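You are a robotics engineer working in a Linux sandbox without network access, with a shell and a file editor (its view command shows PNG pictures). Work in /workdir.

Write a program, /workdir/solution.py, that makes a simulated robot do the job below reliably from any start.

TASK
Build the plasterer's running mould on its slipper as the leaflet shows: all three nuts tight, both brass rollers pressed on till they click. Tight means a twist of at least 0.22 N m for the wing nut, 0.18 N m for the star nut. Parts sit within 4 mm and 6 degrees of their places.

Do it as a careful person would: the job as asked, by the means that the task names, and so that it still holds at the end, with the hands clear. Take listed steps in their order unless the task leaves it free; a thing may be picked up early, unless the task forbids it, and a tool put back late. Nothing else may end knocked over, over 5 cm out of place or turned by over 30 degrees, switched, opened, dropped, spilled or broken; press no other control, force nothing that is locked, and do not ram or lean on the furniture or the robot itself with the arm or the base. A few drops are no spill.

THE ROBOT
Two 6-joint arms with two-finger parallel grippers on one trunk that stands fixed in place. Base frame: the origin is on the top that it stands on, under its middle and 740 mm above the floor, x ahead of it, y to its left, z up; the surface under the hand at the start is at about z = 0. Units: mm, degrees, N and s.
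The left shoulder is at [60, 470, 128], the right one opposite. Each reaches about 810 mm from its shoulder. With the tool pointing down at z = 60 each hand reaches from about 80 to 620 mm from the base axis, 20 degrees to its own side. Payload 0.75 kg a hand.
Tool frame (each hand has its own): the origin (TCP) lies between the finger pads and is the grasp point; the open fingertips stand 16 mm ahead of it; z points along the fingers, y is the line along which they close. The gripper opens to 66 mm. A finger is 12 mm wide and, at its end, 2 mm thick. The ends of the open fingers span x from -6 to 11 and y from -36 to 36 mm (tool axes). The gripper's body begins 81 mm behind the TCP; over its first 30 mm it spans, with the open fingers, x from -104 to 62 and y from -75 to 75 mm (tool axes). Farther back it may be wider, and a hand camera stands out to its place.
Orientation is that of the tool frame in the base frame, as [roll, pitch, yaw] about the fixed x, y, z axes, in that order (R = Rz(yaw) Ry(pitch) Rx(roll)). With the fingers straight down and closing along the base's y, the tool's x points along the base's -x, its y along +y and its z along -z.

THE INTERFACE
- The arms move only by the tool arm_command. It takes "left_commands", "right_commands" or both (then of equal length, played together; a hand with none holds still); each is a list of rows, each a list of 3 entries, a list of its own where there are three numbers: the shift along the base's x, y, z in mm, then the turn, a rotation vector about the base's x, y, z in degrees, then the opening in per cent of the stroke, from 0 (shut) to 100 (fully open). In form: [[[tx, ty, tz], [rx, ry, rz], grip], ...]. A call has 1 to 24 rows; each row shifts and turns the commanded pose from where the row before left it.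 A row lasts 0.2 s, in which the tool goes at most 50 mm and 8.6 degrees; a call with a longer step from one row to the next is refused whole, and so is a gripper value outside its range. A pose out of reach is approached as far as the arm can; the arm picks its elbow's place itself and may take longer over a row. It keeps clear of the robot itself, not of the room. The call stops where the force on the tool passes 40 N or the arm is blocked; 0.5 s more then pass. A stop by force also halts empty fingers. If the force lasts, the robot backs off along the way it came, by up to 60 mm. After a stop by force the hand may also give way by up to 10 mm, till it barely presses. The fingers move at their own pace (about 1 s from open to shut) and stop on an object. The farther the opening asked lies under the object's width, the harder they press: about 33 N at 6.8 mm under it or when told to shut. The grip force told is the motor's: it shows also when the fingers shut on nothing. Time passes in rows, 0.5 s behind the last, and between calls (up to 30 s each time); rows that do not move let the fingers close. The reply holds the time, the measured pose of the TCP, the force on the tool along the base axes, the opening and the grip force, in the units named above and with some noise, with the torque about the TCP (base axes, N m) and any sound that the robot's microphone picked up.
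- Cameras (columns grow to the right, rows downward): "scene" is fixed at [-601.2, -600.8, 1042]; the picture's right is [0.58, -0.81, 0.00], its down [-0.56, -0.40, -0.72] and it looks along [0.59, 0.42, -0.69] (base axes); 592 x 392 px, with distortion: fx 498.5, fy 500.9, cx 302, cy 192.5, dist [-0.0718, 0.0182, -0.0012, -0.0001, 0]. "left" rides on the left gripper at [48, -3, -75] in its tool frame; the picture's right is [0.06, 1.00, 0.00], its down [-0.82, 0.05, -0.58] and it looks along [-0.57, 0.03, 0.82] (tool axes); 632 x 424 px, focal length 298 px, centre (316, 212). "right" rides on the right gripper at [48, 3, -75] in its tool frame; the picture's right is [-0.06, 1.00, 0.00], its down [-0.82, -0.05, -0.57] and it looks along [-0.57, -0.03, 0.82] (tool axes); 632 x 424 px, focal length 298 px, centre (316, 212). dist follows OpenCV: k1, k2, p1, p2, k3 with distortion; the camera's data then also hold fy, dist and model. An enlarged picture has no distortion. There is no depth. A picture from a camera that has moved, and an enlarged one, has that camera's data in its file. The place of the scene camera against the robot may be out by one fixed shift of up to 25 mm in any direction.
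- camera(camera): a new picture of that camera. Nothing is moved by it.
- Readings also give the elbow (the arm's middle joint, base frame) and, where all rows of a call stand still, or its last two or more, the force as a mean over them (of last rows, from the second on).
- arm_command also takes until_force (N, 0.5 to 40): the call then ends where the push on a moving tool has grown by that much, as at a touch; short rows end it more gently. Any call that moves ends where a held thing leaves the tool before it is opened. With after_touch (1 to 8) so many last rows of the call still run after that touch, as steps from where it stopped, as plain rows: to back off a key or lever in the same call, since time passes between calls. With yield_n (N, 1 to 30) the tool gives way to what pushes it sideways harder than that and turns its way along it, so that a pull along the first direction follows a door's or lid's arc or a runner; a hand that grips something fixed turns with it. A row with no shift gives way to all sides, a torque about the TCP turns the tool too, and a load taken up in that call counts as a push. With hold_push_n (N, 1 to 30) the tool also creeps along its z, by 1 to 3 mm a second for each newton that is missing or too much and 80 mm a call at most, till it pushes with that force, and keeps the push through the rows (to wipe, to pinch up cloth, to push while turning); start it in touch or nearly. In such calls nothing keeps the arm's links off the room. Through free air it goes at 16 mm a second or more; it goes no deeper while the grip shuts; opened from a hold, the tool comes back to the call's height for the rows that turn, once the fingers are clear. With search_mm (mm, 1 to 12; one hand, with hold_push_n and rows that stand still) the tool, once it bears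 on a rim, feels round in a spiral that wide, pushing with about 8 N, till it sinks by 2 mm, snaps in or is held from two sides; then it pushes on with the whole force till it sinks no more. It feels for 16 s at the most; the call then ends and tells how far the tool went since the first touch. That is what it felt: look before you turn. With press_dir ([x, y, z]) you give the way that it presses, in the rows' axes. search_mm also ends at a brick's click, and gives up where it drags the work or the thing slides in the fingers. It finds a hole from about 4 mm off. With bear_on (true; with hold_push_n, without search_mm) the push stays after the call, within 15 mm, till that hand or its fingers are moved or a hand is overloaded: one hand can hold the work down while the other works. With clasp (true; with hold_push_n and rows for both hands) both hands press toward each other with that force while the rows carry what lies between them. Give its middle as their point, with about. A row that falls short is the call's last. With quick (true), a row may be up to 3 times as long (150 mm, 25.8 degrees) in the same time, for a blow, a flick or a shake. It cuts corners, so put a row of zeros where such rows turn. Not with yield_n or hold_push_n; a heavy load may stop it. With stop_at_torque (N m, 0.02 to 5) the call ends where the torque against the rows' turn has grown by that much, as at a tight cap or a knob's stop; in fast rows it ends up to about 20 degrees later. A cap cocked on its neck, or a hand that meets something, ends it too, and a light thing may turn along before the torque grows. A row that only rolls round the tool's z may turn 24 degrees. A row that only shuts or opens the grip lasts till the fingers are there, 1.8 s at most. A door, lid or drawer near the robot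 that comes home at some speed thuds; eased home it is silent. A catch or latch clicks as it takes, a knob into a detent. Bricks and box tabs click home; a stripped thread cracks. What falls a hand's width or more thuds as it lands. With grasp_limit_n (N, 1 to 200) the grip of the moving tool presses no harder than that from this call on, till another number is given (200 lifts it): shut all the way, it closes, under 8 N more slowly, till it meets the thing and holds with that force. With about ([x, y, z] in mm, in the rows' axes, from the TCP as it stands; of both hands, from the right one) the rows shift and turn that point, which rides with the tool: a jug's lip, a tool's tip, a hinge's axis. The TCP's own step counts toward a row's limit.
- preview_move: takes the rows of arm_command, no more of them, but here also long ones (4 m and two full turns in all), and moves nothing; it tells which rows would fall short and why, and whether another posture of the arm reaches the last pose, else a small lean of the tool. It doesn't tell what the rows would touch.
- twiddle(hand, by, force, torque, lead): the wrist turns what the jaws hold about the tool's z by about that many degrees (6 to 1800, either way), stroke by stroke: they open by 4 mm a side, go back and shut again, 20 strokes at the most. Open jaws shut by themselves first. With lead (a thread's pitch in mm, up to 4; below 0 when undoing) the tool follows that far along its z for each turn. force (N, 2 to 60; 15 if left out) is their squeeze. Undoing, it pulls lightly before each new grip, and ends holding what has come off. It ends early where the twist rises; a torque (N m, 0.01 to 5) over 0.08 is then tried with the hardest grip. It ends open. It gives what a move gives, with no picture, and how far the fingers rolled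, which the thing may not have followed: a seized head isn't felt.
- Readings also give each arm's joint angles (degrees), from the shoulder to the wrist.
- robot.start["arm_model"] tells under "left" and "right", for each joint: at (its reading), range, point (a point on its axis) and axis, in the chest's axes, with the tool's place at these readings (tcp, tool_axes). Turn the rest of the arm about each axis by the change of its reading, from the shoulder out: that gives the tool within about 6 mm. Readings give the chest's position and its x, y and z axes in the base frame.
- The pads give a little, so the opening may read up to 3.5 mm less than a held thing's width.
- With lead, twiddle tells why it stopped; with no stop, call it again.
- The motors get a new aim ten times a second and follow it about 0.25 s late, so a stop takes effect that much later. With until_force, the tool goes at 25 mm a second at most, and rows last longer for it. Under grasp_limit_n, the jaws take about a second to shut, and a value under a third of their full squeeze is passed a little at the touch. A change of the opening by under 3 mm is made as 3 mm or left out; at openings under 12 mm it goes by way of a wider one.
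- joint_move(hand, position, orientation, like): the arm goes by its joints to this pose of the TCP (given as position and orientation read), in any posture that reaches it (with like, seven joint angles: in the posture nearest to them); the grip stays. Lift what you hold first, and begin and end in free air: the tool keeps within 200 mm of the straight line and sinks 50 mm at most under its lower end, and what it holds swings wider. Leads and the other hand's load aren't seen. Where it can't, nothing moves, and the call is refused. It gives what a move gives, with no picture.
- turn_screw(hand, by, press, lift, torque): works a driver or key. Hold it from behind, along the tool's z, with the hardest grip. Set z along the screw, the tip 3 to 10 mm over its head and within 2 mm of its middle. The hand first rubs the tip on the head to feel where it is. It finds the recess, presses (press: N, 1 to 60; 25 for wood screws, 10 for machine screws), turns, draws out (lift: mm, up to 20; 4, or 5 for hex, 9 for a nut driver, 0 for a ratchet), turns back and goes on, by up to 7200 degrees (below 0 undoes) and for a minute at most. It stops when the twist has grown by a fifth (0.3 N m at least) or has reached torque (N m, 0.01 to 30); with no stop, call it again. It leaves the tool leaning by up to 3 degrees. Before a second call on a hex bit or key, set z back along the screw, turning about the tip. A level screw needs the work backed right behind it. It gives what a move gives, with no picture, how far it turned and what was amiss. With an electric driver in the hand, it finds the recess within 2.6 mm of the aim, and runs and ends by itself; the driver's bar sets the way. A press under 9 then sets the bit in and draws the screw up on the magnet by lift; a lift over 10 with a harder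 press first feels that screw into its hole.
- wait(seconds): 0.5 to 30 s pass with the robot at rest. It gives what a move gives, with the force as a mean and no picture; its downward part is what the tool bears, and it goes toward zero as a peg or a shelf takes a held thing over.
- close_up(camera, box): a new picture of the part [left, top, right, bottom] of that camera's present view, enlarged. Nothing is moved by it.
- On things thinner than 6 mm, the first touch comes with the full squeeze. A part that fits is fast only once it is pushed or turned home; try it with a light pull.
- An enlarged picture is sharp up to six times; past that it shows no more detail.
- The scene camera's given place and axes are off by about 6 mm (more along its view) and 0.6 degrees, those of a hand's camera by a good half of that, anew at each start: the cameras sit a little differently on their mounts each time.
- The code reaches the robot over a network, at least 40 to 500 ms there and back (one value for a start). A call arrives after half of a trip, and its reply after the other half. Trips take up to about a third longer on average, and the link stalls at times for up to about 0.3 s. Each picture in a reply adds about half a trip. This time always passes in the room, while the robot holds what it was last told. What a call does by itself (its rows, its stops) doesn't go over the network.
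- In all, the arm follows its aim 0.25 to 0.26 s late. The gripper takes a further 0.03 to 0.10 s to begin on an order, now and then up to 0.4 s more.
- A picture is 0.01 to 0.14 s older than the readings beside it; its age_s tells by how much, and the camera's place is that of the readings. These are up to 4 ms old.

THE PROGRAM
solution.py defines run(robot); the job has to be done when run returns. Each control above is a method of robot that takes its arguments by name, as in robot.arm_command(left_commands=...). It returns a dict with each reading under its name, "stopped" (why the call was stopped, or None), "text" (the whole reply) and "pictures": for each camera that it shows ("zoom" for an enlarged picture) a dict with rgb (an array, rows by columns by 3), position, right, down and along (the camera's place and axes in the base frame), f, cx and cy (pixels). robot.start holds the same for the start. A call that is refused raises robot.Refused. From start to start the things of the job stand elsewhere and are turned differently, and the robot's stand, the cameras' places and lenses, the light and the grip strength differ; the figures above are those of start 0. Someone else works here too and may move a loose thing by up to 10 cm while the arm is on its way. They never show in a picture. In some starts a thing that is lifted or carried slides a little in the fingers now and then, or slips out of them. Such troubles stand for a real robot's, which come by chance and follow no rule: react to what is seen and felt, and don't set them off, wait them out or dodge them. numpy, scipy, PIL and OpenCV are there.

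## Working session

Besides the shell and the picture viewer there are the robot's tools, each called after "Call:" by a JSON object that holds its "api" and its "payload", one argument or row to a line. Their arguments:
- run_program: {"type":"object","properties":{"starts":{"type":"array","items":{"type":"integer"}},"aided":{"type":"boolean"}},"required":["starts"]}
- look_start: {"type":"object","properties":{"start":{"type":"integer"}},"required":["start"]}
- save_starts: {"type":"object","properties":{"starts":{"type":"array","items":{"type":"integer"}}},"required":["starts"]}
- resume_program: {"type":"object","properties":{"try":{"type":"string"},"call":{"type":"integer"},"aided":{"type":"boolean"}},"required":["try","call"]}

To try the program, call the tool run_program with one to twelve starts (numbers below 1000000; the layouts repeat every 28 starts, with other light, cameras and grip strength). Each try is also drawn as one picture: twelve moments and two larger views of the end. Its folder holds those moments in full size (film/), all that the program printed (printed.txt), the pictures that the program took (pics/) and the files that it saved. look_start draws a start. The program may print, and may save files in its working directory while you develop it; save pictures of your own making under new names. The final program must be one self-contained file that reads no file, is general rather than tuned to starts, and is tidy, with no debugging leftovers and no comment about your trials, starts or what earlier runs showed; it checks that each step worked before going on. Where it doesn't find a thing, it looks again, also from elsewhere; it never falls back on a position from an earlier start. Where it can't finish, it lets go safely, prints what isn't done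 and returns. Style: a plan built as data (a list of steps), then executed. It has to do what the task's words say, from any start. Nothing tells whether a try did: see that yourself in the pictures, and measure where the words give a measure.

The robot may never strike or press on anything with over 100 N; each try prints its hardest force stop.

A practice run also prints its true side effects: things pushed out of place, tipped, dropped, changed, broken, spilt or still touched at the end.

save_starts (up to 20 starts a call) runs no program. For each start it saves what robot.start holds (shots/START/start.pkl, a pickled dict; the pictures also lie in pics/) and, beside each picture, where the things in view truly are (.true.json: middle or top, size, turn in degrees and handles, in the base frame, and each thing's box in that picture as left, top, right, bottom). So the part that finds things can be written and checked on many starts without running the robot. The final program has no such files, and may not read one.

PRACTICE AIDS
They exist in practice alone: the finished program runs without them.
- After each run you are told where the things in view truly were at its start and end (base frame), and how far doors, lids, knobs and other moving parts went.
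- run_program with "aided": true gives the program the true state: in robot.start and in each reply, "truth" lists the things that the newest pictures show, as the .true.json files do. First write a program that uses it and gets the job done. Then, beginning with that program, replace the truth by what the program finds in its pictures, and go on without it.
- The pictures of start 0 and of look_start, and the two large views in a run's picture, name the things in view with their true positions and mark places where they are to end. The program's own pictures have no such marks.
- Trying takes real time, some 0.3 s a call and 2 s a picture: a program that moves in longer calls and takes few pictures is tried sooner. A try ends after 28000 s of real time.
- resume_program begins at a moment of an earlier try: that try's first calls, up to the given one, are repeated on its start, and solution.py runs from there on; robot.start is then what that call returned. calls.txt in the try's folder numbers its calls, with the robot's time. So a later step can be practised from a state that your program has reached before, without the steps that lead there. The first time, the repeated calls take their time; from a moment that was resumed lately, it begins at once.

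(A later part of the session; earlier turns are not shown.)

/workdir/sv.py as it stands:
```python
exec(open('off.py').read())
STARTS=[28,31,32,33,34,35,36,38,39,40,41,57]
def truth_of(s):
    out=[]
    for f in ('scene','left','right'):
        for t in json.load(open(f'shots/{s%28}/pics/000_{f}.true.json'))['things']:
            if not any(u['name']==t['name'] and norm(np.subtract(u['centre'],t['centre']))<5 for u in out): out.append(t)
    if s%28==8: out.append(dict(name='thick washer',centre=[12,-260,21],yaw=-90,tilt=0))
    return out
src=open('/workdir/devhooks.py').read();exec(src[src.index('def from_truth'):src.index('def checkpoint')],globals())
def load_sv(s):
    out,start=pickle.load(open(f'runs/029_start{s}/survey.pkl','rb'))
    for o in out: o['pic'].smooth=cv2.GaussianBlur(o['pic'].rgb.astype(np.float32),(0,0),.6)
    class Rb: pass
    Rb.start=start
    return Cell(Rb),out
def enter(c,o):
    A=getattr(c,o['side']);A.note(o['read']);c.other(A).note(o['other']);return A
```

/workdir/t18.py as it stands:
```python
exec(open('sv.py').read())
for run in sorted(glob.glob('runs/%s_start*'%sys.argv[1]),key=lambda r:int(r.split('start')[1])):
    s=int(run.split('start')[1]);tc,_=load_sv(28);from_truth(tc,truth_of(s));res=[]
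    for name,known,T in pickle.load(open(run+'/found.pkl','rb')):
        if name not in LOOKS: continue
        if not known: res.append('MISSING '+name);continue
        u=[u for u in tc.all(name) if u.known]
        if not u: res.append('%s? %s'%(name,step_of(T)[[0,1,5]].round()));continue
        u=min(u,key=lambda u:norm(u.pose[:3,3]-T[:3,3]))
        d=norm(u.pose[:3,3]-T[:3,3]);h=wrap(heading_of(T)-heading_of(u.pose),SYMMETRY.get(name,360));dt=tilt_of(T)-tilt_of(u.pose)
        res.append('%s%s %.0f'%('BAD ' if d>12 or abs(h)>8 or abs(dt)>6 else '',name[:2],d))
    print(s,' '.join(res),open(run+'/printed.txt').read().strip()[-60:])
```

Call:
{"api": "run_program", "payload": {
  "starts": [56,59,60,61,66,67,69]
}}

```text
start 56: the program ran to its end; ended at 284 s after 91 calls; force stops 0; side effects: none; picture: runs/030_start56/film.png
truly, at the start (base frame, mm): mould slipper middle [146.0, 2.0, 27.0], turned -83.0 degrees; mould stock middle [215.0, 195.0, 83.0], turned -90.0 degrees; zinc template middle [161.0, 314.0, 89.0], turned -90.0 degrees; mould brace middle [152.0, -267.0, 48.0], turned -66.0 degrees; thick washer middle [15.0, -275.0, 16.0], turned -93.0 degrees; mould brace middle [380.0, -300.0, 48.0], turned -133.0 degrees; thick washer middle [12.0, -340.0, 21.0], turned -90.0 degrees; wing nut middle [68.0, -249.0, 20.0], turned -59.0 degrees; guide roller middle [69.0, 199.0, 9.0], turned -110.0 degrees; wing nut middle [77.0, -338.0, 20.0], turned -109.0 degrees; guide roller middle [32.0, 148.0, 9.0], turned -111.0 degrees; star nut middle [31.0, 327.0, 15.0], turned -90.0 degrees; masking tape roll middle [510.0, 450.0, 18.0], turned -90.0 degrees; leaflet middle [418.0, 27.0, 133.0], turned -98.0 degrees
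truly, at the end (base frame, mm): mould slipper middle [146.0, 2.0, 27.0], turned -83.0 degrees; mould stock middle [215.0, 195.0, 83.0], turned -90.0 degrees; zinc template middle [161.0, 314.0, 89.0], turned -90.0 degrees; mould brace middle [152.0, -267.0, 48.0], turned -66.0 degrees; thick washer middle [15.0, -275.0, 16.0], turned -93.0 degrees; mould brace middle [380.0, -300.0, 48.0], turned -133.0 degrees; thick washer middle [12.0, -340.0, 21.0], turned -90.0 degrees; wing nut middle [68.0, -249.0, 20.0], turned -59.0 degrees; guide roller middle [69.0, 199.0, 9.0], turned -110.0 degrees; wing nut middle [77.0, -338.0, 20.0], turned -109.0 degrees; guide roller middle [32.0, 148.0, 9.0], turned -111.0 degrees; star nut middle [31.0, 327.0, 15.0], turned -90.0 degrees; masking tape roll middle [510.0, 450.0, 18.0], turned -90.0 degrees; leaflet middle [418.0, 27.0, 133.0], turned -98.0 degrees
[] real 618 sim 283.0 calls 91

start 59: the program ran to its end; ended at 248 s after 87 calls; force stops 0; side effects: none; picture: runs/030_start59/film.png
truly, at the start (base frame, mm): mould slipper middle [159.0, 7.0, 27.0], turned -101.0 degrees; mould stock middle [215.0, 195.0, 83.0], turned -90.0 degrees; zinc template middle [161.0, 314.0, 89.0], turned -90.0 degrees; mould brace middle [172.0, -272.0, 48.0], turned -102.0 degrees; thick washer middle [26.0, -300.0, 11.0], turned -86.0 degrees; mould brace middle [289.0, -260.0, 48.0], turned -92.0 degrees; thick washer middle [28.0, -340.0, 16.0], turned -88.0 degrees; wing nut middle [68.0, -263.0, 20.0], turned -79.0 degrees; guide roller middle [173.0, 240.0, 9.0], turned -51.0 degrees; wing nut middle [65.0, -340.0, 20.0], turned -94.0 degrees; guide roller middle [120.0, 224.0, 9.0], turned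 -103.0 degrees; star nut middle [37.0, 264.0, 15.0], turned -55.0 degrees; masking tape roll middle [510.0, 450.0, 18.0], turned -90.0 degrees; leaflet middle [478.0, -107.0, 133.0], turned -98.0 degrees
truly, at the end (base frame, mm): mould slipper middle [159.0, 7.0, 27.0], turned -101.0 degrees; mould stock middle [215.0, 195.0, 83.0], turned -90.0 degrees; zinc template middle [161.0, 314.0, 89.0], turned -90.0 degrees; mould brace middle [172.0, -272.0, 48.0], turned -102.0 degrees; thick washer middle [26.0, -300.0, 11.0], turned -86.0 degrees; mould brace middle [289.0, -260.0, 48.0], turned -92.0 degrees; thick washer middle [28.0, -340.0, 16.0], turned -88.0 degrees; wing nut middle [68.0, -263.0, 20.0], turned -79.0 degrees; guide roller middle [173.0, 240.0, 9.0], turned -51.0 degrees; wing nut middle [65.0, -340.0, 20.0], turned -94.0 degrees; guide roller middle [120.0, 224.0, 9.0], turned -103.0 degrees; star nut middle [37.0, 264.0, 15.0], turned -55.0 degrees; masking tape roll middle [510.0, 450.0, 18.0], turned -90.0 degrees; leaflet middle [478.0, -107.0, 133.0], turned -98.0 degrees
[] real 528 sim 246.8 calls 87

start 60: the program ran to its end; ended at 166 s after 59 calls; force stops 0; side effects: none; picture: runs/030_start60/film.png
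truly, at the start (base frame, mm): mould slipper middle [169.0, -57.0, 27.0], turned -104.0 degrees; mould stock middle [215.0, 195.0, 83.0], turned -90.0 degrees; zinc template middle [161.0, 314.0, 89.0], turned -90.0 degrees; mould brace middle [187.0, -315.0, 48.0], turned -87.0 degrees; thick washer middle [27.0, -289.0, 11.0], turned -93.0 degrees; mould brace middle [296.0, -346.0, 48.0], turned -89.0 degrees; thick washer middle [27.0, -341.0, 16.0], turned -82.0 degrees; wing nut middle [70.0, -267.0, 20.0], turned -77.0 degrees; guide roller middle [115.0, 202.0, 9.0], turned -93.0 degrees; wing nut middle [83.0, -328.0, 20.0], turned -101.0 degrees; guide roller middle [53.0, 220.0, 9.0], turned -83.0 degrees; star nut middle [167.0, 393.0, 15.0], turned -101.0 degrees; masking tape roll middle [510.0, 450.0, 18.0], turned -90.0 degrees; leaflet middle [486.0, -107.0, 133.0], turned -93.0 degrees
truly, at the end (base frame, mm): mould slipper middle [169.0, -57.0, 27.0], turned -104.0 degrees; mould stock middle [215.0, 195.0, 83.0], turned -90.0 degrees; zinc template middle [161.0, 314.0, 89.0], turned -90.0 degrees; mould brace middle [187.0, -315.0, 48.0], turned -87.0 degrees; thick washer middle [27.0, -289.0, 11.0], turned -93.0 degrees; mould brace middle [296.0, -346.0, 48.0], turned -89.0 degrees; thick washer middle [27.0, -341.0, 16.0], turned -82.0 degrees; wing nut middle [70.0, -267.0, 20.0], turned -77.0 degrees; guide roller middle [115.0, 202.0, 9.0], turned -93.0 degrees; wing nut middle [83.0, -328.0, 20.0], turned -101.0 degrees; guide roller middle [53.0, 220.0, 9.0], turned -83.0 degrees; star nut middle [167.0, 393.0, 15.0], turned -101.0 degrees; leaflet middle [486.0, -107.0, 133.0], turned -93.0 degrees
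[] real 363 sim 165.2 calls 59

start 61: the program ran to its end; ended at 228 s after 83 calls; force stops 0; side effects: none; picture: runs/030_start61/film.png
truly, at the start (base frame, mm): mould slipper middle [216.0, -59.0, 27.0], turned -96.0 degrees; mould stock middle [215.0, 195.0, 83.0], turned -90.0 degrees; zinc template middle [161.0, 314.0, 89.0], turned -90.0 degrees; mould brace middle [133.0, -307.0, 48.0], turned -80.0 degrees; thick washer middle [12.0, -260.0, 21.0], turned -90.0 degrees; mould brace middle [201.0, -327.0, 48.0], turned -106.0 degrees; thick washer middle [15.0, -323.0, 16.0], turned -111.0 degrees; wing nut middle [80.0, -251.0, 20.0], turned -75.0 degrees; guide roller middle [101.0, 123.0, 9.0], turned -91.0 degrees; wing nut middle [61.0, -337.0, 20.0], turned -114.0 degrees; guide roller middle [99.0, 267.0, 9.0], turned -109.0 degrees; star nut middle [12.0, 298.0, 15.0], turned -115.0 degrees; masking tape roll middle [510.0, 450.0, 18.0], turned -90.0 degrees; leaflet middle [480.0, -161.0, 133.0], turned -95.0 degrees
truly, at the end (base frame, mm): mould slipper middle [216.0, -59.0, 27.0], turned -96.0 degrees; mould stock middle [215.0, 195.0, 83.0], turned -90.0 degrees; zinc template middle [161.0, 314.0, 89.0], turned -90.0 degrees; mould brace middle [133.0, -307.0, 48.0], turned -80.0 degrees; thick washer middle [12.0, -260.0, 21.0], turned -90.0 degrees; mould brace middle [201.0, -327.0, 48.0], turned -106.0 degrees; thick washer middle [15.0, -323.0, 16.0], turned -111.0 degrees; wing nut middle [80.0, -251.0, 20.0], turned -75.0 degrees; guide roller middle [101.0, 123.0, 9.0], turned -91.0 degrees; wing nut middle [61.0, -337.0, 20.0], turned -114.0 degrees; guide roller middle [99.0, 267.0,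 9.0], turned -109.0 degrees; star nut middle [12.0, 298.0, 15.0], turned -115.0 degrees; leaflet middle [480.0, -161.0, 133.0], turned -95.0 degrees; masking tape roll middle [510.0, 450.0, 18.0], turned -90.0 degrees
[] real 524 sim 226.9 calls 83

start 66: the program ran to its end; ended at 91 s after 26 calls; force stops 0; side effects: none; picture: runs/030_start66/film.png
truly, at the start (base frame, mm): mould slipper middle [216.0, -32.0, 27.0], turned -75.0 degrees; mould stock middle [215.0, 195.0, 83.0], turned -90.0 degrees; zinc template middle [161.0, 314.0, 89.0], turned -90.0 degrees; mould brace middle [164.0, -344.0, 48.0], turned -78.0 degrees; thick washer middle [12.0, -260.0, 21.0], turned -90.0 degrees; mould brace middle [241.0, -318.0, 48.0], turned -90.0 degrees; thick washer middle [12.0, -318.0, 11.0], turned -88.0 degrees; wing nut middle [53.0, -270.0, 20.0], turned -66.0 degrees; guide roller middle [113.0, 199.0, 9.0], turned -75.0 degrees; wing nut middle [76.0, -333.0, 20.0], turned -102.0 degrees; guide roller middle [155.0, 153.0, 9.0], turned -73.0 degrees; star nut middle [113.0, 250.0, 15.0], turned -78.0 degrees; masking tape roll middle [510.0, 450.0, 18.0], turned -90.0 degrees; leaflet middle [458.0, -107.0, 133.0], turned -101.0 degrees
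truly, at the end (base frame, mm): mould slipper middle [216.0, -32.0, 27.0], turned -75.0 degrees; mould stock middle [215.0, 195.0, 83.0], turned -90.0 degrees; zinc template middle [161.0, 314.0, 89.0], turned -90.0 degrees; mould brace middle [164.0, -344.0, 48.0], turned -78.0 degrees; thick washer middle [12.0, -260.0, 21.0], turned -90.0 degrees; mould brace middle [241.0, -318.0, 48.0], turned -90.0 degrees; thick washer middle [12.0, -318.0, 11.0], turned -88.0 degrees; wing nut middle [53.0, -270.0, 20.0], turned -66.0 degrees; guide roller middle [113.0, 199.0, 9.0], turned -75.0 degrees; wing nut middle [76.0, -333.0, 20.0], turned -102.0 degrees; guide roller middle [155.0, 153.0, 9.0], turned -73.0 degrees; star nut middle [113.0, 250.0, 15.0], turned -78.0 degrees; leaflet middle [458.0, -107.0, 133.0], turned -101.0 degrees; masking tape roll middle [510.0, 450.0, 18.0], turned -90.0 degrees
[] real 211 sim 90.7 calls 26

start 67: the program ran to its end; ended at 90 s after 28 calls; force stops 0; side effects: none; picture: runs/030_start67/film.png
truly, at the start (base frame, mm): mould slipper middle [198.0, 6.0, 27.0], turned -100.0 degrees; mould stock middle [215.0, 195.0, 83.0], turned -90.0 degrees; zinc template middle [161.0, 314.0, 89.0], turned -90.0 degrees; mould brace middle [155.0, -284.0, 48.0], turned -102.0 degrees; thick washer middle [12.0, -275.0, 16.0], turned -87.0 degrees; mould brace middle [275.0, -241.0, 48.0], turned -108.0 degrees; thick washer middle [27.0, -326.0, 11.0], turned -84.0 degrees; wing nut middle [77.0, -247.0, 20.0], turned -70.0 degrees; guide roller middle [75.0, 92.0, 9.0], turned -67.0 degrees; wing nut middle [64.0, -331.0, 20.0], turned -97.0 degrees; guide roller middle [87.0, 237.0, 9.0], turned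 -100.0 degrees; star nut middle [27.0, 252.0, 15.0], turned -119.0 degrees; masking tape roll middle [510.0, 450.0, 18.0], turned -90.0 degrees
truly, at the end (base frame, mm): mould slipper middle [198.0, 6.0, 27.0], turned -100.0 degrees; mould stock middle [215.0, 195.0, 83.0], turned -90.0 degrees; zinc template middle [161.0, 314.0, 89.0], turned -90.0 degrees; mould brace middle [155.0, -284.0, 48.0], turned -102.0 degrees; thick washer middle [12.0, -275.0, 16.0], turned -87.0 degrees; mould brace middle [275.0, -241.0, 48.0], turned -108.0 degrees; thick washer middle [27.0, -326.0, 11.0], turned -84.0 degrees; wing nut middle [77.0, -247.0, 20.0], turned -70.0 degrees; guide roller middle [75.0, 92.0, 9.0], turned -67.0 degrees; wing nut middle [64.0, -331.0, 20.0], turned -97.0 degrees; guide roller middle [87.0, 237.0, 9.0], turned -100.0 degrees; star nut middle [27.0, 252.0, 15.0], turned -119.0 degrees; leaflet middle [430.0, 39.0, 133.0], turned -93.0 degrees; masking tape roll middle [510.0, 450.0, 18.0], turned -90.0 degrees
[] real 224 sim 89.8 calls 28

start 69: the program ran to its end; ended at 227 s after 78 calls; force stops 0; side effects: none; picture: runs/030_start69/film.png
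truly, at the start (base frame, mm): mould slipper middle [184.0, -43.0, 27.0], turned -92.0 degrees; mould stock middle [215.0, 195.0, 83.0], turned -90.0 degrees; zinc template middle [161.0, 314.0, 89.0], turned -90.0 degrees; mould brace middle [134.0, -330.0, 48.0], turned -84.0 degrees; thick washer middle [12.0, -260.0, 21.0], turned -90.0 degrees; mould brace middle [343.0, -318.0, 48.0], turned -79.0 degrees; thick washer middle [8.0, -305.0, 11.0], turned -95.0 degrees; wing nut middle [51.0, -260.0, 20.0], turned -89.0 degrees; guide roller middle [7.0, 129.0, 9.0], turned -119.0 degrees; wing nut middle [66.0, -346.0, 20.0], turned -116.0 degrees; guide roller middle [-14.0, 219.0, 9.0], turned -110.0 degrees; star nut middle [76.0, 209.0, 15.0], turned -124.0 degrees; masking tape roll middle [510.0, 450.0, 18.0], turned -90.0 degrees
truly, at the end (base frame, mm): mould slipper middle [184.0, -43.0, 27.0], turned -92.0 degrees; mould stock middle [215.0, 195.0, 83.0], turned -90.0 degrees; zinc template middle [161.0, 314.0, 89.0], turned -90.0 degrees; mould brace middle [134.0, -330.0, 48.0], turned -84.0 degrees; thick washer middle [12.0, -260.0, 21.0], turned -90.0 degrees; mould brace middle [343.0, -318.0, 48.0], turned -79.0 degrees; thick washer middle [8.0, -305.0, 11.0], turned -95.0 degrees; wing nut middle [51.0, -260.0, 20.0], turned -89.0 degrees; guide roller middle [7.0, 129.0, 9.0], turned -119.0 degrees; wing nut middle [66.0, -346.0, 20.0], turned -116.0 degrees; guide roller middle [-14.0, 219.0, 9.0], turned -110.0 degrees; star nut middle [76.0, 209.0, 15.0], turned -124.0 degrees; masking tape roll middle [510.0, 450.0, 18.0], turned -90.0 degrees
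['star nut', 'roller'] real 424 sim 226.5 calls 78
```

```bash
cd /workdir && ls && wc -l src/* && python3 t18.py 030
```

```text
__pycache__
an1.py
an2.pkl
an2.py
an3.pkl
an3.py
an4.py
batch.py
col0.pkl
col1.pkl
dev.py
dev2.py
devhooks.py
em.pkl
em0.py
em1.py
exp1.py
exp2.py
exp3.py
exp4.py
exp5.py
fit.pkl
fr.py
lay.py
lg.sh
lib0.py
lib1.py
mk.sh
mont.py
o0.txt
o1.txt
off.py
old
ov.py
p1.txt
p2.txt
par.pkl
pics
plot.py
prep.py
probe1.py
reg.py
runs
self.pkl
sf.py
shapefit.py
shots
solution.py
src
start0
sv.py
t1.py
t10.py
t11.py
t12.py
t13.py
t14.py
t15.py
t16.py
t17.py
t18.py
t2.py
t3.py
t4.py
t5.py
t6.py
t7.py
t8.py
t9.py
v
  138 src/a_geom.py
  204 src/b_shapes.py
  224 src/c_sight.py
   90 src/d_belief.py
  214 src/e_arm.py
  226 src/f_cell.py
  251 src/f_scout.py
  241 src/g_hands.py
  264 src/j_job.py
 1852 total
56 sl 5 st 7 te 7 br 6 br 6 wa 5 wa 6 wi 5 wi 6 st 6 ro 6 ro 5 tr 5 le 7 [] real 618 sim 283.0 calls 91
59 sl 1 st 1 te 2 br 1 br 0 wa 1 wa 0 wi 1 wi 0 st 2 ro 2 ro 2 tr 1 le 2 [] real 528 sim 246.8 calls 87
60 sl 6 st 7 te 8 br 4 br 4 wa 5 wa 5 wi 5 wi 4 st 8 ro 7 ro 8 tr 4 le 4 [] real 363 sim 165.2 calls 59
61 sl 5 st 4 te 5 br 6 br 7 wa 5 wa 5 wi 5 wi 6 st 3 ro 3 ro 3 tr 5 le 8 [] real 524 sim 226.9 calls 83
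66 sl 6 st 5 te 4 br 7 br 7 wa 6 wa 6 wi 6 wi 6 st 5 ro 5 ro 4 tr 6 le 8 [] real 211 sim 90.7 calls 26
67 sl 4 st 4 te 4 br 5 br 3 wa 6 wa 5 wi 5 wi 5 st 4 ro 5 ro 4 tr 5 le 1 [] real 224 sim 89.8 calls 28
69 sl 6 st 8 te 8 br 5 br 7 wa 4 wa 3 wi 5 wi 4 MISSING star nut ro 3 MISSING roller tr 4 leaflet? [462.  -3.  10.] ['star nut', 'roller'] real 424 sim 226.5 calls 78
```

```bash
cd /workdir && cat src/a_geom.py src/b_shapes.py
```

```text
from collections import namedtuple

import cv2
import numpy as np
from scipy.linalg import block_diag
from scipy.spatial.transform import Rotation

X, Y, Z = np.eye(3)


# ---------------------------------------------------------------- geometry

def turn(vector):
    """Rotation matrix of a rotation vector in degrees."""
    return cv2.Rodrigues(np.radians(np.array(vector, float)))[0]


def turn_of(matrix):
    """Rotation vector in degrees of a rotation matrix."""
    return Rotation.from_matrix(matrix).as_rotvec(degrees=True)


def pose(place=(0, 0, 0), axes=None):
    T = np.eye(4)
    T[:3, 3] = place
    if axes is not None:
        T[:3, :3] = axes
    return T


def flat(x, y, z=0.0, heading=0.0):
    """An upright pose."""
    return pose((x, y, z), turn(Z * heading))


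def inv(T):
    return pose(-T[:3, :3].T @ T[:3, 3], T[:3, :3].T)


def at(T, points):
    return np.asarray(points, float) @ T[:3, :3].T + T[:3, 3]


def moved(T, shift):
    return pose(T[:3, 3] + shift, T[:3, :3])


def nudge(step):
    """The pose of six numbers: a shift in mm and a turn in degrees."""
    return pose(step[:3], turn(step[3:]))


def step_of(T):
    return np.r_[T[:3, 3], turn_of(T[:3, :3])]


def blend(A, B, share):
    return pose(A[:3, 3] + share * (B[:3, 3] - A[:3, 3]),
                turn(share * turn_of(B[:3, :3] @ A[:3, :3].T)) @ A[:3, :3])


def norm(v):
    return float(np.linalg.norm(v))


def unit(v):
    return v / np.maximum(np.linalg.norm(v, axis=-1, keepdims=True), 1e-9)


def wrap(angle, period=360.0):
    return (angle + period / 2) % period - period / 2


def bearing(v):
    return float(np.degrees(np.arctan2(v[1], v[0])))


def heading_of(T):
    return bearing(T[:3, 1]) - 90


def tilt_of(T):
    return float(np.degrees(np.arccos(np.clip(abs(T[2, 2]), 0, 1))))


def downward(heading, lean=0.0, roll=0.0):
    """Tool axes with the fingers down and the camera looking along the heading.
    A positive lean swings the fingertips back, towards the camera's side."""
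    return turn(Z * heading) @ turn(X * roll) @ turn(Y * (lean + 180))


def twists(T):
    """Base-frame twists (about the origin, in radians) of the six small steps of a frame."""
    R = T[:3, :3]
    G = np.zeros((6, 6))
    G[:3, :3] = R
    G[3:, 3:] = np.radians(R)
    G[:3, 3:] = np.cross(T[:3, 3], G[3:, 3:].T).T
    return G


# ---------------------------------------------------------------- the arms' kinematics

UPPER_ARM = np.array([60.0, 0.0, 300.0])
FOREARM, HAND_LENGTH = 300.0, 199.7
JOINT_LOW = np.array([-76.4, -98.0, 20.0, -170.0, 8.0, -171.0])
JOINT_HIGH = np.array([76.4, 66.0, 174.0, 170.0, 123.0, 171.0])


def forward(shoulder, q):
    """The tool's pose, and each joint's point and axis."""
    R1 = turn(Z * q[0])
    elbow = shoulder + R1 @ turn(Y * q[1]) @ UPPER_ARM
    R3 = R1 @ turn(Y * (q[1] + q[2] - 90))
    wrist = elbow + R3[:, 0] * FOREARM
    R5 = R3 @ turn(X * q[3]) @ turn(Y * q[4])
    T = pose(wrist + R5[:, 0] * HAND_LENGTH, R5 @ turn(X * q[5]) @ turn(Y * 90))
    points = np.array([shoulder, shoulder, elbow, wrist, wrist, wrist])
    axes = np.array([Z, R1[:, 1], R1[:, 1], R3[:, 0], R5[:, 1], R5[:, 0]])
    return T, points, axes


def inverse(shoulder, T):
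    """The joint angles of a tool pose; out of reach, the arm is stretched towards it."""
    w = T[:3, 3] - T[:3, 2] * HAND_LENGTH - shoulder
    swing, far, upper = bearing(w), norm(w), norm(UPPER_ARM)
    inner = np.degrees(np.arccos(np.clip((upper ** 2 + far ** 2 - FOREARM ** 2) / (2 * upper * far), -1, 1)))
    bend = np.degrees(np.arccos(np.clip((far ** 2 - upper ** 2 - FOREARM ** 2) / (2 * upper * FOREARM), -1, 1)))
    crank = bearing(UPPER_ARM[[2, 0]])
    lift, elbow = bearing((w[2], norm(w[:2]))) - inner - crank, bend + crank
    M = (turn(Z * swing) @ turn(Y * (lift + elbow - 90))).T @ T[:3, :3] @ turn(Y * -90)
    pitch = np.degrees(np.arccos(np.clip(M[0, 0], -1, 1)))
    return np.array([swing, lift, elbow, bearing((-M[2, 0], M[1, 0])), pitch, bearing((M[0, 2], M[0, 1]))])


def joint_room(q):
    """Degrees left to the nearest joint limit."""
    return float(min((q - JOINT_LOW).min(), (JOINT_HIGH - q).min()))


# ---------------------------------------------------------------- the things' shapes

BENCH, WOOD, PALE, STEEL, ZINC, GREEN, BRASS, BLACK, HOLE, ROBOT, PAPER, GLINT = range(12)
BLUNT, SHARP, LIDS = range(3)


class Solid:
    """A convex solid between two rings of corners. It shows no edges, all, or only those of its lids."""

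    def __init__(self, low, high, stuff, sharp=SHARP):
        low, high = np.array(low, float), np.array(high, float)
        n = len(low)
        self.corners = np.vstack([low, high])
        self.stuff, self.sharp = stuff, sharp
        self.middle = self.corners.mean(0)
        self.low, self.high = self.corners.min(0), self.corners.max(0)
        self.radius = np.linalg.norm(self.corners - self.middle, axis=1).max()
        low2, high2 = np.roll(low, -1, 0), np.roll(high, -1, 0)
        normals = unit(np.vstack([np.cross(low, low2).sum(0), np.cross(high, high2).sum(0),
                                  np.cross(high2 - low, high - low2)]))
        spots = np.vstack([low.mean(0), high.mean(0), (low + low2 + high + high2) / 4])
        self.normals = normals * np.sign(((spots - self.middle) * normals).sum(1))[:, None]
        self.offsets = (self.normals * spots).sum(1)
        i = np.arange(n)
        j = (i + 1) % n
        self.ends = np.vstack([np.c_[i, j], np.c_[i + n, j + n], np.c_[j, j + n]])
        self.faces = np.vstack([np.c_[0 * i, i + 2], np.c_[0 * i + 1, i + 2], np.c_[i + 2, j + 2]])
        self.creased = (self.normals[self.faces[:, 0]] * self.normals[self.faces[:, 1]]).sum(1) < 0.6

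    def hit(self, eye, rays):
        """How far along each ray it is met (inf where missed), and on which face."""
        towards = rays @ self.normals.T
        towards[np.abs(towards) < 1e-9] = 1e-9
        t = (self.offsets - self.normals @ eye) / towards
        entering = np.where(towards < 0, t, -np.inf)
        face, near = entering.argmax(1), entering.max(1)
        met = (near < np.where(towards > 0, t, np.inf).min(1)) & (near > 0)
        return np.where(met, near, np.inf), face


def prism(outline, axis, low, high, stuff, sharp=SHARP):
    return Solid(np.insert(np.array(outline, float), axis, low, 1),
                 np.insert(np.array(outline, float), axis, high, 1), stuff, sharp)


def box(xs, ys, zs, stuff, sharp=SHARP):
    return prism([(xs[0], ys[0]), (xs[1], ys[0]), (xs[1], ys[1]), (xs[0], ys[1])], 2, *zs, stuff, sharp)


def post(x, y, zs, radius, stuff, top_radius=None, sides=20, sharp=SHARP):
    a = np.arange(sides) * 2 * np.pi / sides
    ring = np.c_[np.cos(a), np.sin(a), 0 * a] * (1 + 3.3 / sides ** 2)
    return Solid(ring * radius + (x, y, zs[0]), ring * (top_radius or radius) + (x, y, zs[1]), stuff, sharp)


def disc(x, y, z, radius, stuff=HOLE):
    """A patch on a face: a dark hole, or bare metal that glints."""
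    return post(x, y, (z - 0.02, z + 0.02), radius, stuff, sharp=LIDS)


def pin(x, y, zs, radius, stuff, chamfer=1.3):
    neck = zs[1] - chamfer
    return [post(x, y, (zs[0], neck), radius, stuff, sharp=BLUNT),
            post(x, y, (neck, zs[1]), radius, stuff, radius - chamfer, sharp=BLUNT),
            disc(x, y, zs[1], radius - chamfer, GLINT if stuff == STEEL else stuff)]


def profile(levels, back, ys, stuff):
    """A plate with a straight back edge; levels are (z, x) points up its moulded front edge."""
    return [prism([(x0, z0), (back, z0), (back, z1), (x1, z1)], 1, *ys, stuff)
            for (z0, x0), (z1, x1) in zip(levels, levels[1:]) if z1 > z0]


def slipper_shape(L=140, W=58, H=22, mx=25.4, my=9.4, mc=0, sx=42, sy=107, sr=4, sh=53, dy=43.8, dr=4, dh=38, px=-50,
                  py=115, pr=4, ph=34.5):
    solids = [box((-W, W), (-L, L), (0, H), WOOD), box((mc - mx, mc + mx), (-my, my), (H - 0.02, H + 0.02), HOLE, LIDS)]
    for s in (1, -1):
        solids += pin(sx, s * sy, (H, sh), sr, STEEL, 0.95) + pin(sx, s * dy, (H, dh), dr, PALE)
        solids += pin(px, s * py, (H, ph), pr, STEEL)
    return solids


def stock_shape(L=55, T=9, H=124.5, sx=12, sr=3.0, sh=140, tx=25, td=18, a=17.2, b=-36, c=27.5, d=82.3, e=102.3):
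    levels = [(0, -L), (a, -L), (a, b), (c, b), (29, -26), (36, -14), (48, -5), (61, -1), (d, 0), (d, -14),
              (93, -17), (101, -27), (e, -37), (e, -L), (H, -L)]
    return (profile(levels, L, (-T, T), WOOD) + [box((-tx, tx), (-T, T), (2 - td, 0), WOOD), box((2 - tx, tx - 2), (2 - T, T - 2), (-td, 2 - td), WOOD, BLUNT)]
            + pin(sx, 0, (H, sh), sr, STEEL, 0.9))


def template_shape(f=-55, k=26, y0=-12, y1=-9.5, z0=0, H=126, tb=-30, th=149, fx=-4, fy=9, hx=12, hr=4, d=79.7, e=99.5,
                   ft=2.5):
    levels = [(z0, f), (16, f), (16, -40), (26, -40), (28, -28), (34, -17), (46, -8), (60, -4), (d, -3), (d, -17),
              (91, -21), (98, -29), (e, -39), (e, f), (H, f)]
    return (profile(levels, k, (y0, y1), ZINC) + [box((f, tb), (y0, y1), (H, th), ZINC),
            box((fx, k), (y1, fy), (H - ft, H), ZINC), disc(hx, 0, H, hr)])


def brace_shape(L=56, W=14, F=11.6, T=7.9, H=95, U=42.5, a=-15.6, b=3.6, c=68, d=94.9, h1=22.1, h2=-41.1, hr=4.5):
    return [box((-W, W), (-L, L), (0, F), WOOD), box((-T, T), (U, L), (F, H), WOOD),
            prism([(a, F), (b, F), (U, c), (U, d)], 0, -T, T, WOOD), disc(0, h1, F, hr), disc(0, h2, F, hr)]


def washer_shape(r=11.25, h=5, hr=5.0):
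    return [post(0, 0, (0, h), r, STEEL, sides=24, sharp=LIDS), disc(0, 0, h, hr, GLINT), disc(0, 0, 0, hr, GLINT)]


def wing_shape(r=7.5, h=11.2, hr=4.2, t=1.8, w=20.6, top=22.5, a=13, b=18.5, c=18.2, d=14.4, e=9, f=3):
    outline = np.array([(6.5, f), (12, f + 1.5), (18, e), (w, d), (w, c), (b, top), (a, top - .6), (6.5, h)])
    return [post(0, 0, (0, h), r, STEEL, sharp=LIDS), disc(0, 0, h, hr, GLINT)] + [
        prism(outline * (s, 1), 0, -t, t, STEEL) for s in (1, -1)]


def star_shape(r=7.5, h=17.4, top=27.5, c=11.25, l=5.75, core=14.35):
    lobes = [post(c * np.cos(a), c * np.sin(a), (h, top), l, BLACK, sides=14) for a in np.radians(np.arange(0, 360, 60))]
    return lobes + [post(0, 0, (0, h), r, BLACK), post(0, 0, (h, top), core, BLACK)]


def roller_shape(r=12, h=15.5, top=18, tr=5):
    return [post(0, 0, (0, h), r, BRASS, sides=28), post(0, 0, (h, top), r, BRASS, tr, sides=28)]


def tray_shape(W=60, L=75, H=8, px=-28, py=40, pr=7.5, ph=18, qr=3, qh=24):
    solids = [box((-W, W), (-L, L), (0, H), GREEN)]
    for s in (1, -1):
        solids += [post(px, s * py, (H, ph), pr, GREEN, sharp=BLUNT)] + pin(px, s * py, (ph, qh), qr, STEEL)
    return solids


def socket_shape():
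    """The block that the stock stands in, in the stock's frame."""
    return [box((-60, 60), (-30, 30), (-22, 0), GREEN)]


def hanger_shape():
    """The stand that the template hangs on, in the template's frame."""
    return [box((-30, 50), (-30, 30), (-14, -6), GREEN), box((-60, 32.6), (-22, -6), (-14, -1.5), GREEN),
            box((-4, 26), (-9, 9), (-6, 123.5), GREEN)] + pin(12, 0, (123.5, 133), 2.7, STEEL)


def leaflet_shape():
    return [prism([(-96, 0), (-93, 0), (60, 263), (57, 265)], 1, -210, 210, PAPER),
            prism([(-93, 0), (96, 0), (60, 263)], 1, -205, 205, PAPER, BLUNT)]


def trunk_shape():
    solids = [post(0, 0, (0, 80), 48, ROBOT, sides=12, sharp=BLUNT), post(-8, 0, (80, 700), 28, ROBOT, sides=8, sharp=BLUNT)]
    for y in (470, -470):
        solids += [post(60, y, (0, 14), 104, ROBOT, sides=8, sharp=BLUNT),
                   post(60, y, (14, 150), 58, ROBOT, sides=12, sharp=BLUNT),
                   box((-125, 0), (y - 45, y + 45), (0, 75), ROBOT, BLUNT)]
    return solids


def finger_shape(opening):
    """Both fingers in the tool's frame."""
    solids = []
    for side in (1, -1):
        rings = [[(x, side * (opening / 2 + y), z) for x, y in ((x0, y0), (x1, y0), (x1, y1), (x0, y1))]
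                 for x0, x1, y0, y1, z in ((-1.84, 8.15, 0, 1.37, 15.5), (-20.2, 18.35, 5.1, 23.5, -35),
                                           (-24, 27, 4, 27, -43), (-28, 30, 4, 28, -58), (-22, 22, 4, 24, -78))]
        solids += [Solid(a, b, ROBOT, BLUNT if k else SHARP) for k, (a, b) in enumerate(zip(rings, rings[1:]))]
    return solids


HAND = [box((-30, 30), (-75, 75), (-104, -78), ROBOT, BLUNT), box((28, 63), (-18, 18), (-100, -66), ROBOT, BLUNT),
        prism([(-30, -112), (-72, -92), (-104, -104), (-98, -142), (-30, -140)], 1, -24, 24, ROBOT, BLUNT),
        box((-30, 30), (-30, 30), (-225, -104), ROBOT, BLUNT)]
LINK = [box((-25, 320), (-27, 27), (-27, 27), ROBOT, BLUNT)]


def skin(solids, spacing):
    """Points all over the surfaces of some solids."""
    def divide(a, b):
        return np.linspace(a, b, int(np.linalg.norm(b - a, axis=-1).max() / spacing) + 2)

    points = []
    for solid in solids:
        rings = solid.corners.reshape(2, -1, 3)
        rims = np.concatenate([divide(rings[:, k - 1], rings[:, k])[1:] for k in range(rings.shape[1])])
        middles = rings.mean(1)
        points += [divide(rims[:, 0], rims[:, 1])] + [divide(rims[:, k], 0 * rims[:, k] + middles[k]) for k in (0, 1)]
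    points = np.vstack([p.reshape(-1, 3) for p in points])
    return points[np.unique(np.floor(points / (0.5 * spacing)), axis=0, return_index=True)[1]]


def gaps(points, bodies, within):
    """Each point's distance from the nearest of some (solids, pose) bodies, as far as it is within that much."""
    gap = np.full(len(points), float(within))
    for solids, T in bodies:
        local = (points - T[:3, 3]) @ T[:3, :3]
        low, high = np.array([solid.low for solid in solids]), np.array([solid.high for solid in solids])
        close = np.flatnonzero(((local > low.min(0) - within) & (local < high.max(0) + within)).all(1))
        if not len(close):
            continue
        local = local[close]
        for k in np.flatnonzero(((local.max(0) > low - within) & (local.min(0) < high + within)).all(1)):
            boxed = np.sqrt((np.maximum(np.maximum(low[k] - local, local - high[k]), 0) ** 2).sum(1))
            near = np.flatnonzero(boxed < within)
            if len(near) and solids[k].stuff not in (HOLE, GLINT):
                planes = (local[near] @ solids[k].normals.T - solids[k].offsets).max(1)
                gap[close[near]] = np.minimum(gap[close[near]], np.where(planes > 0, np.maximum(planes, boxed[near]), planes))
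    return gap
```

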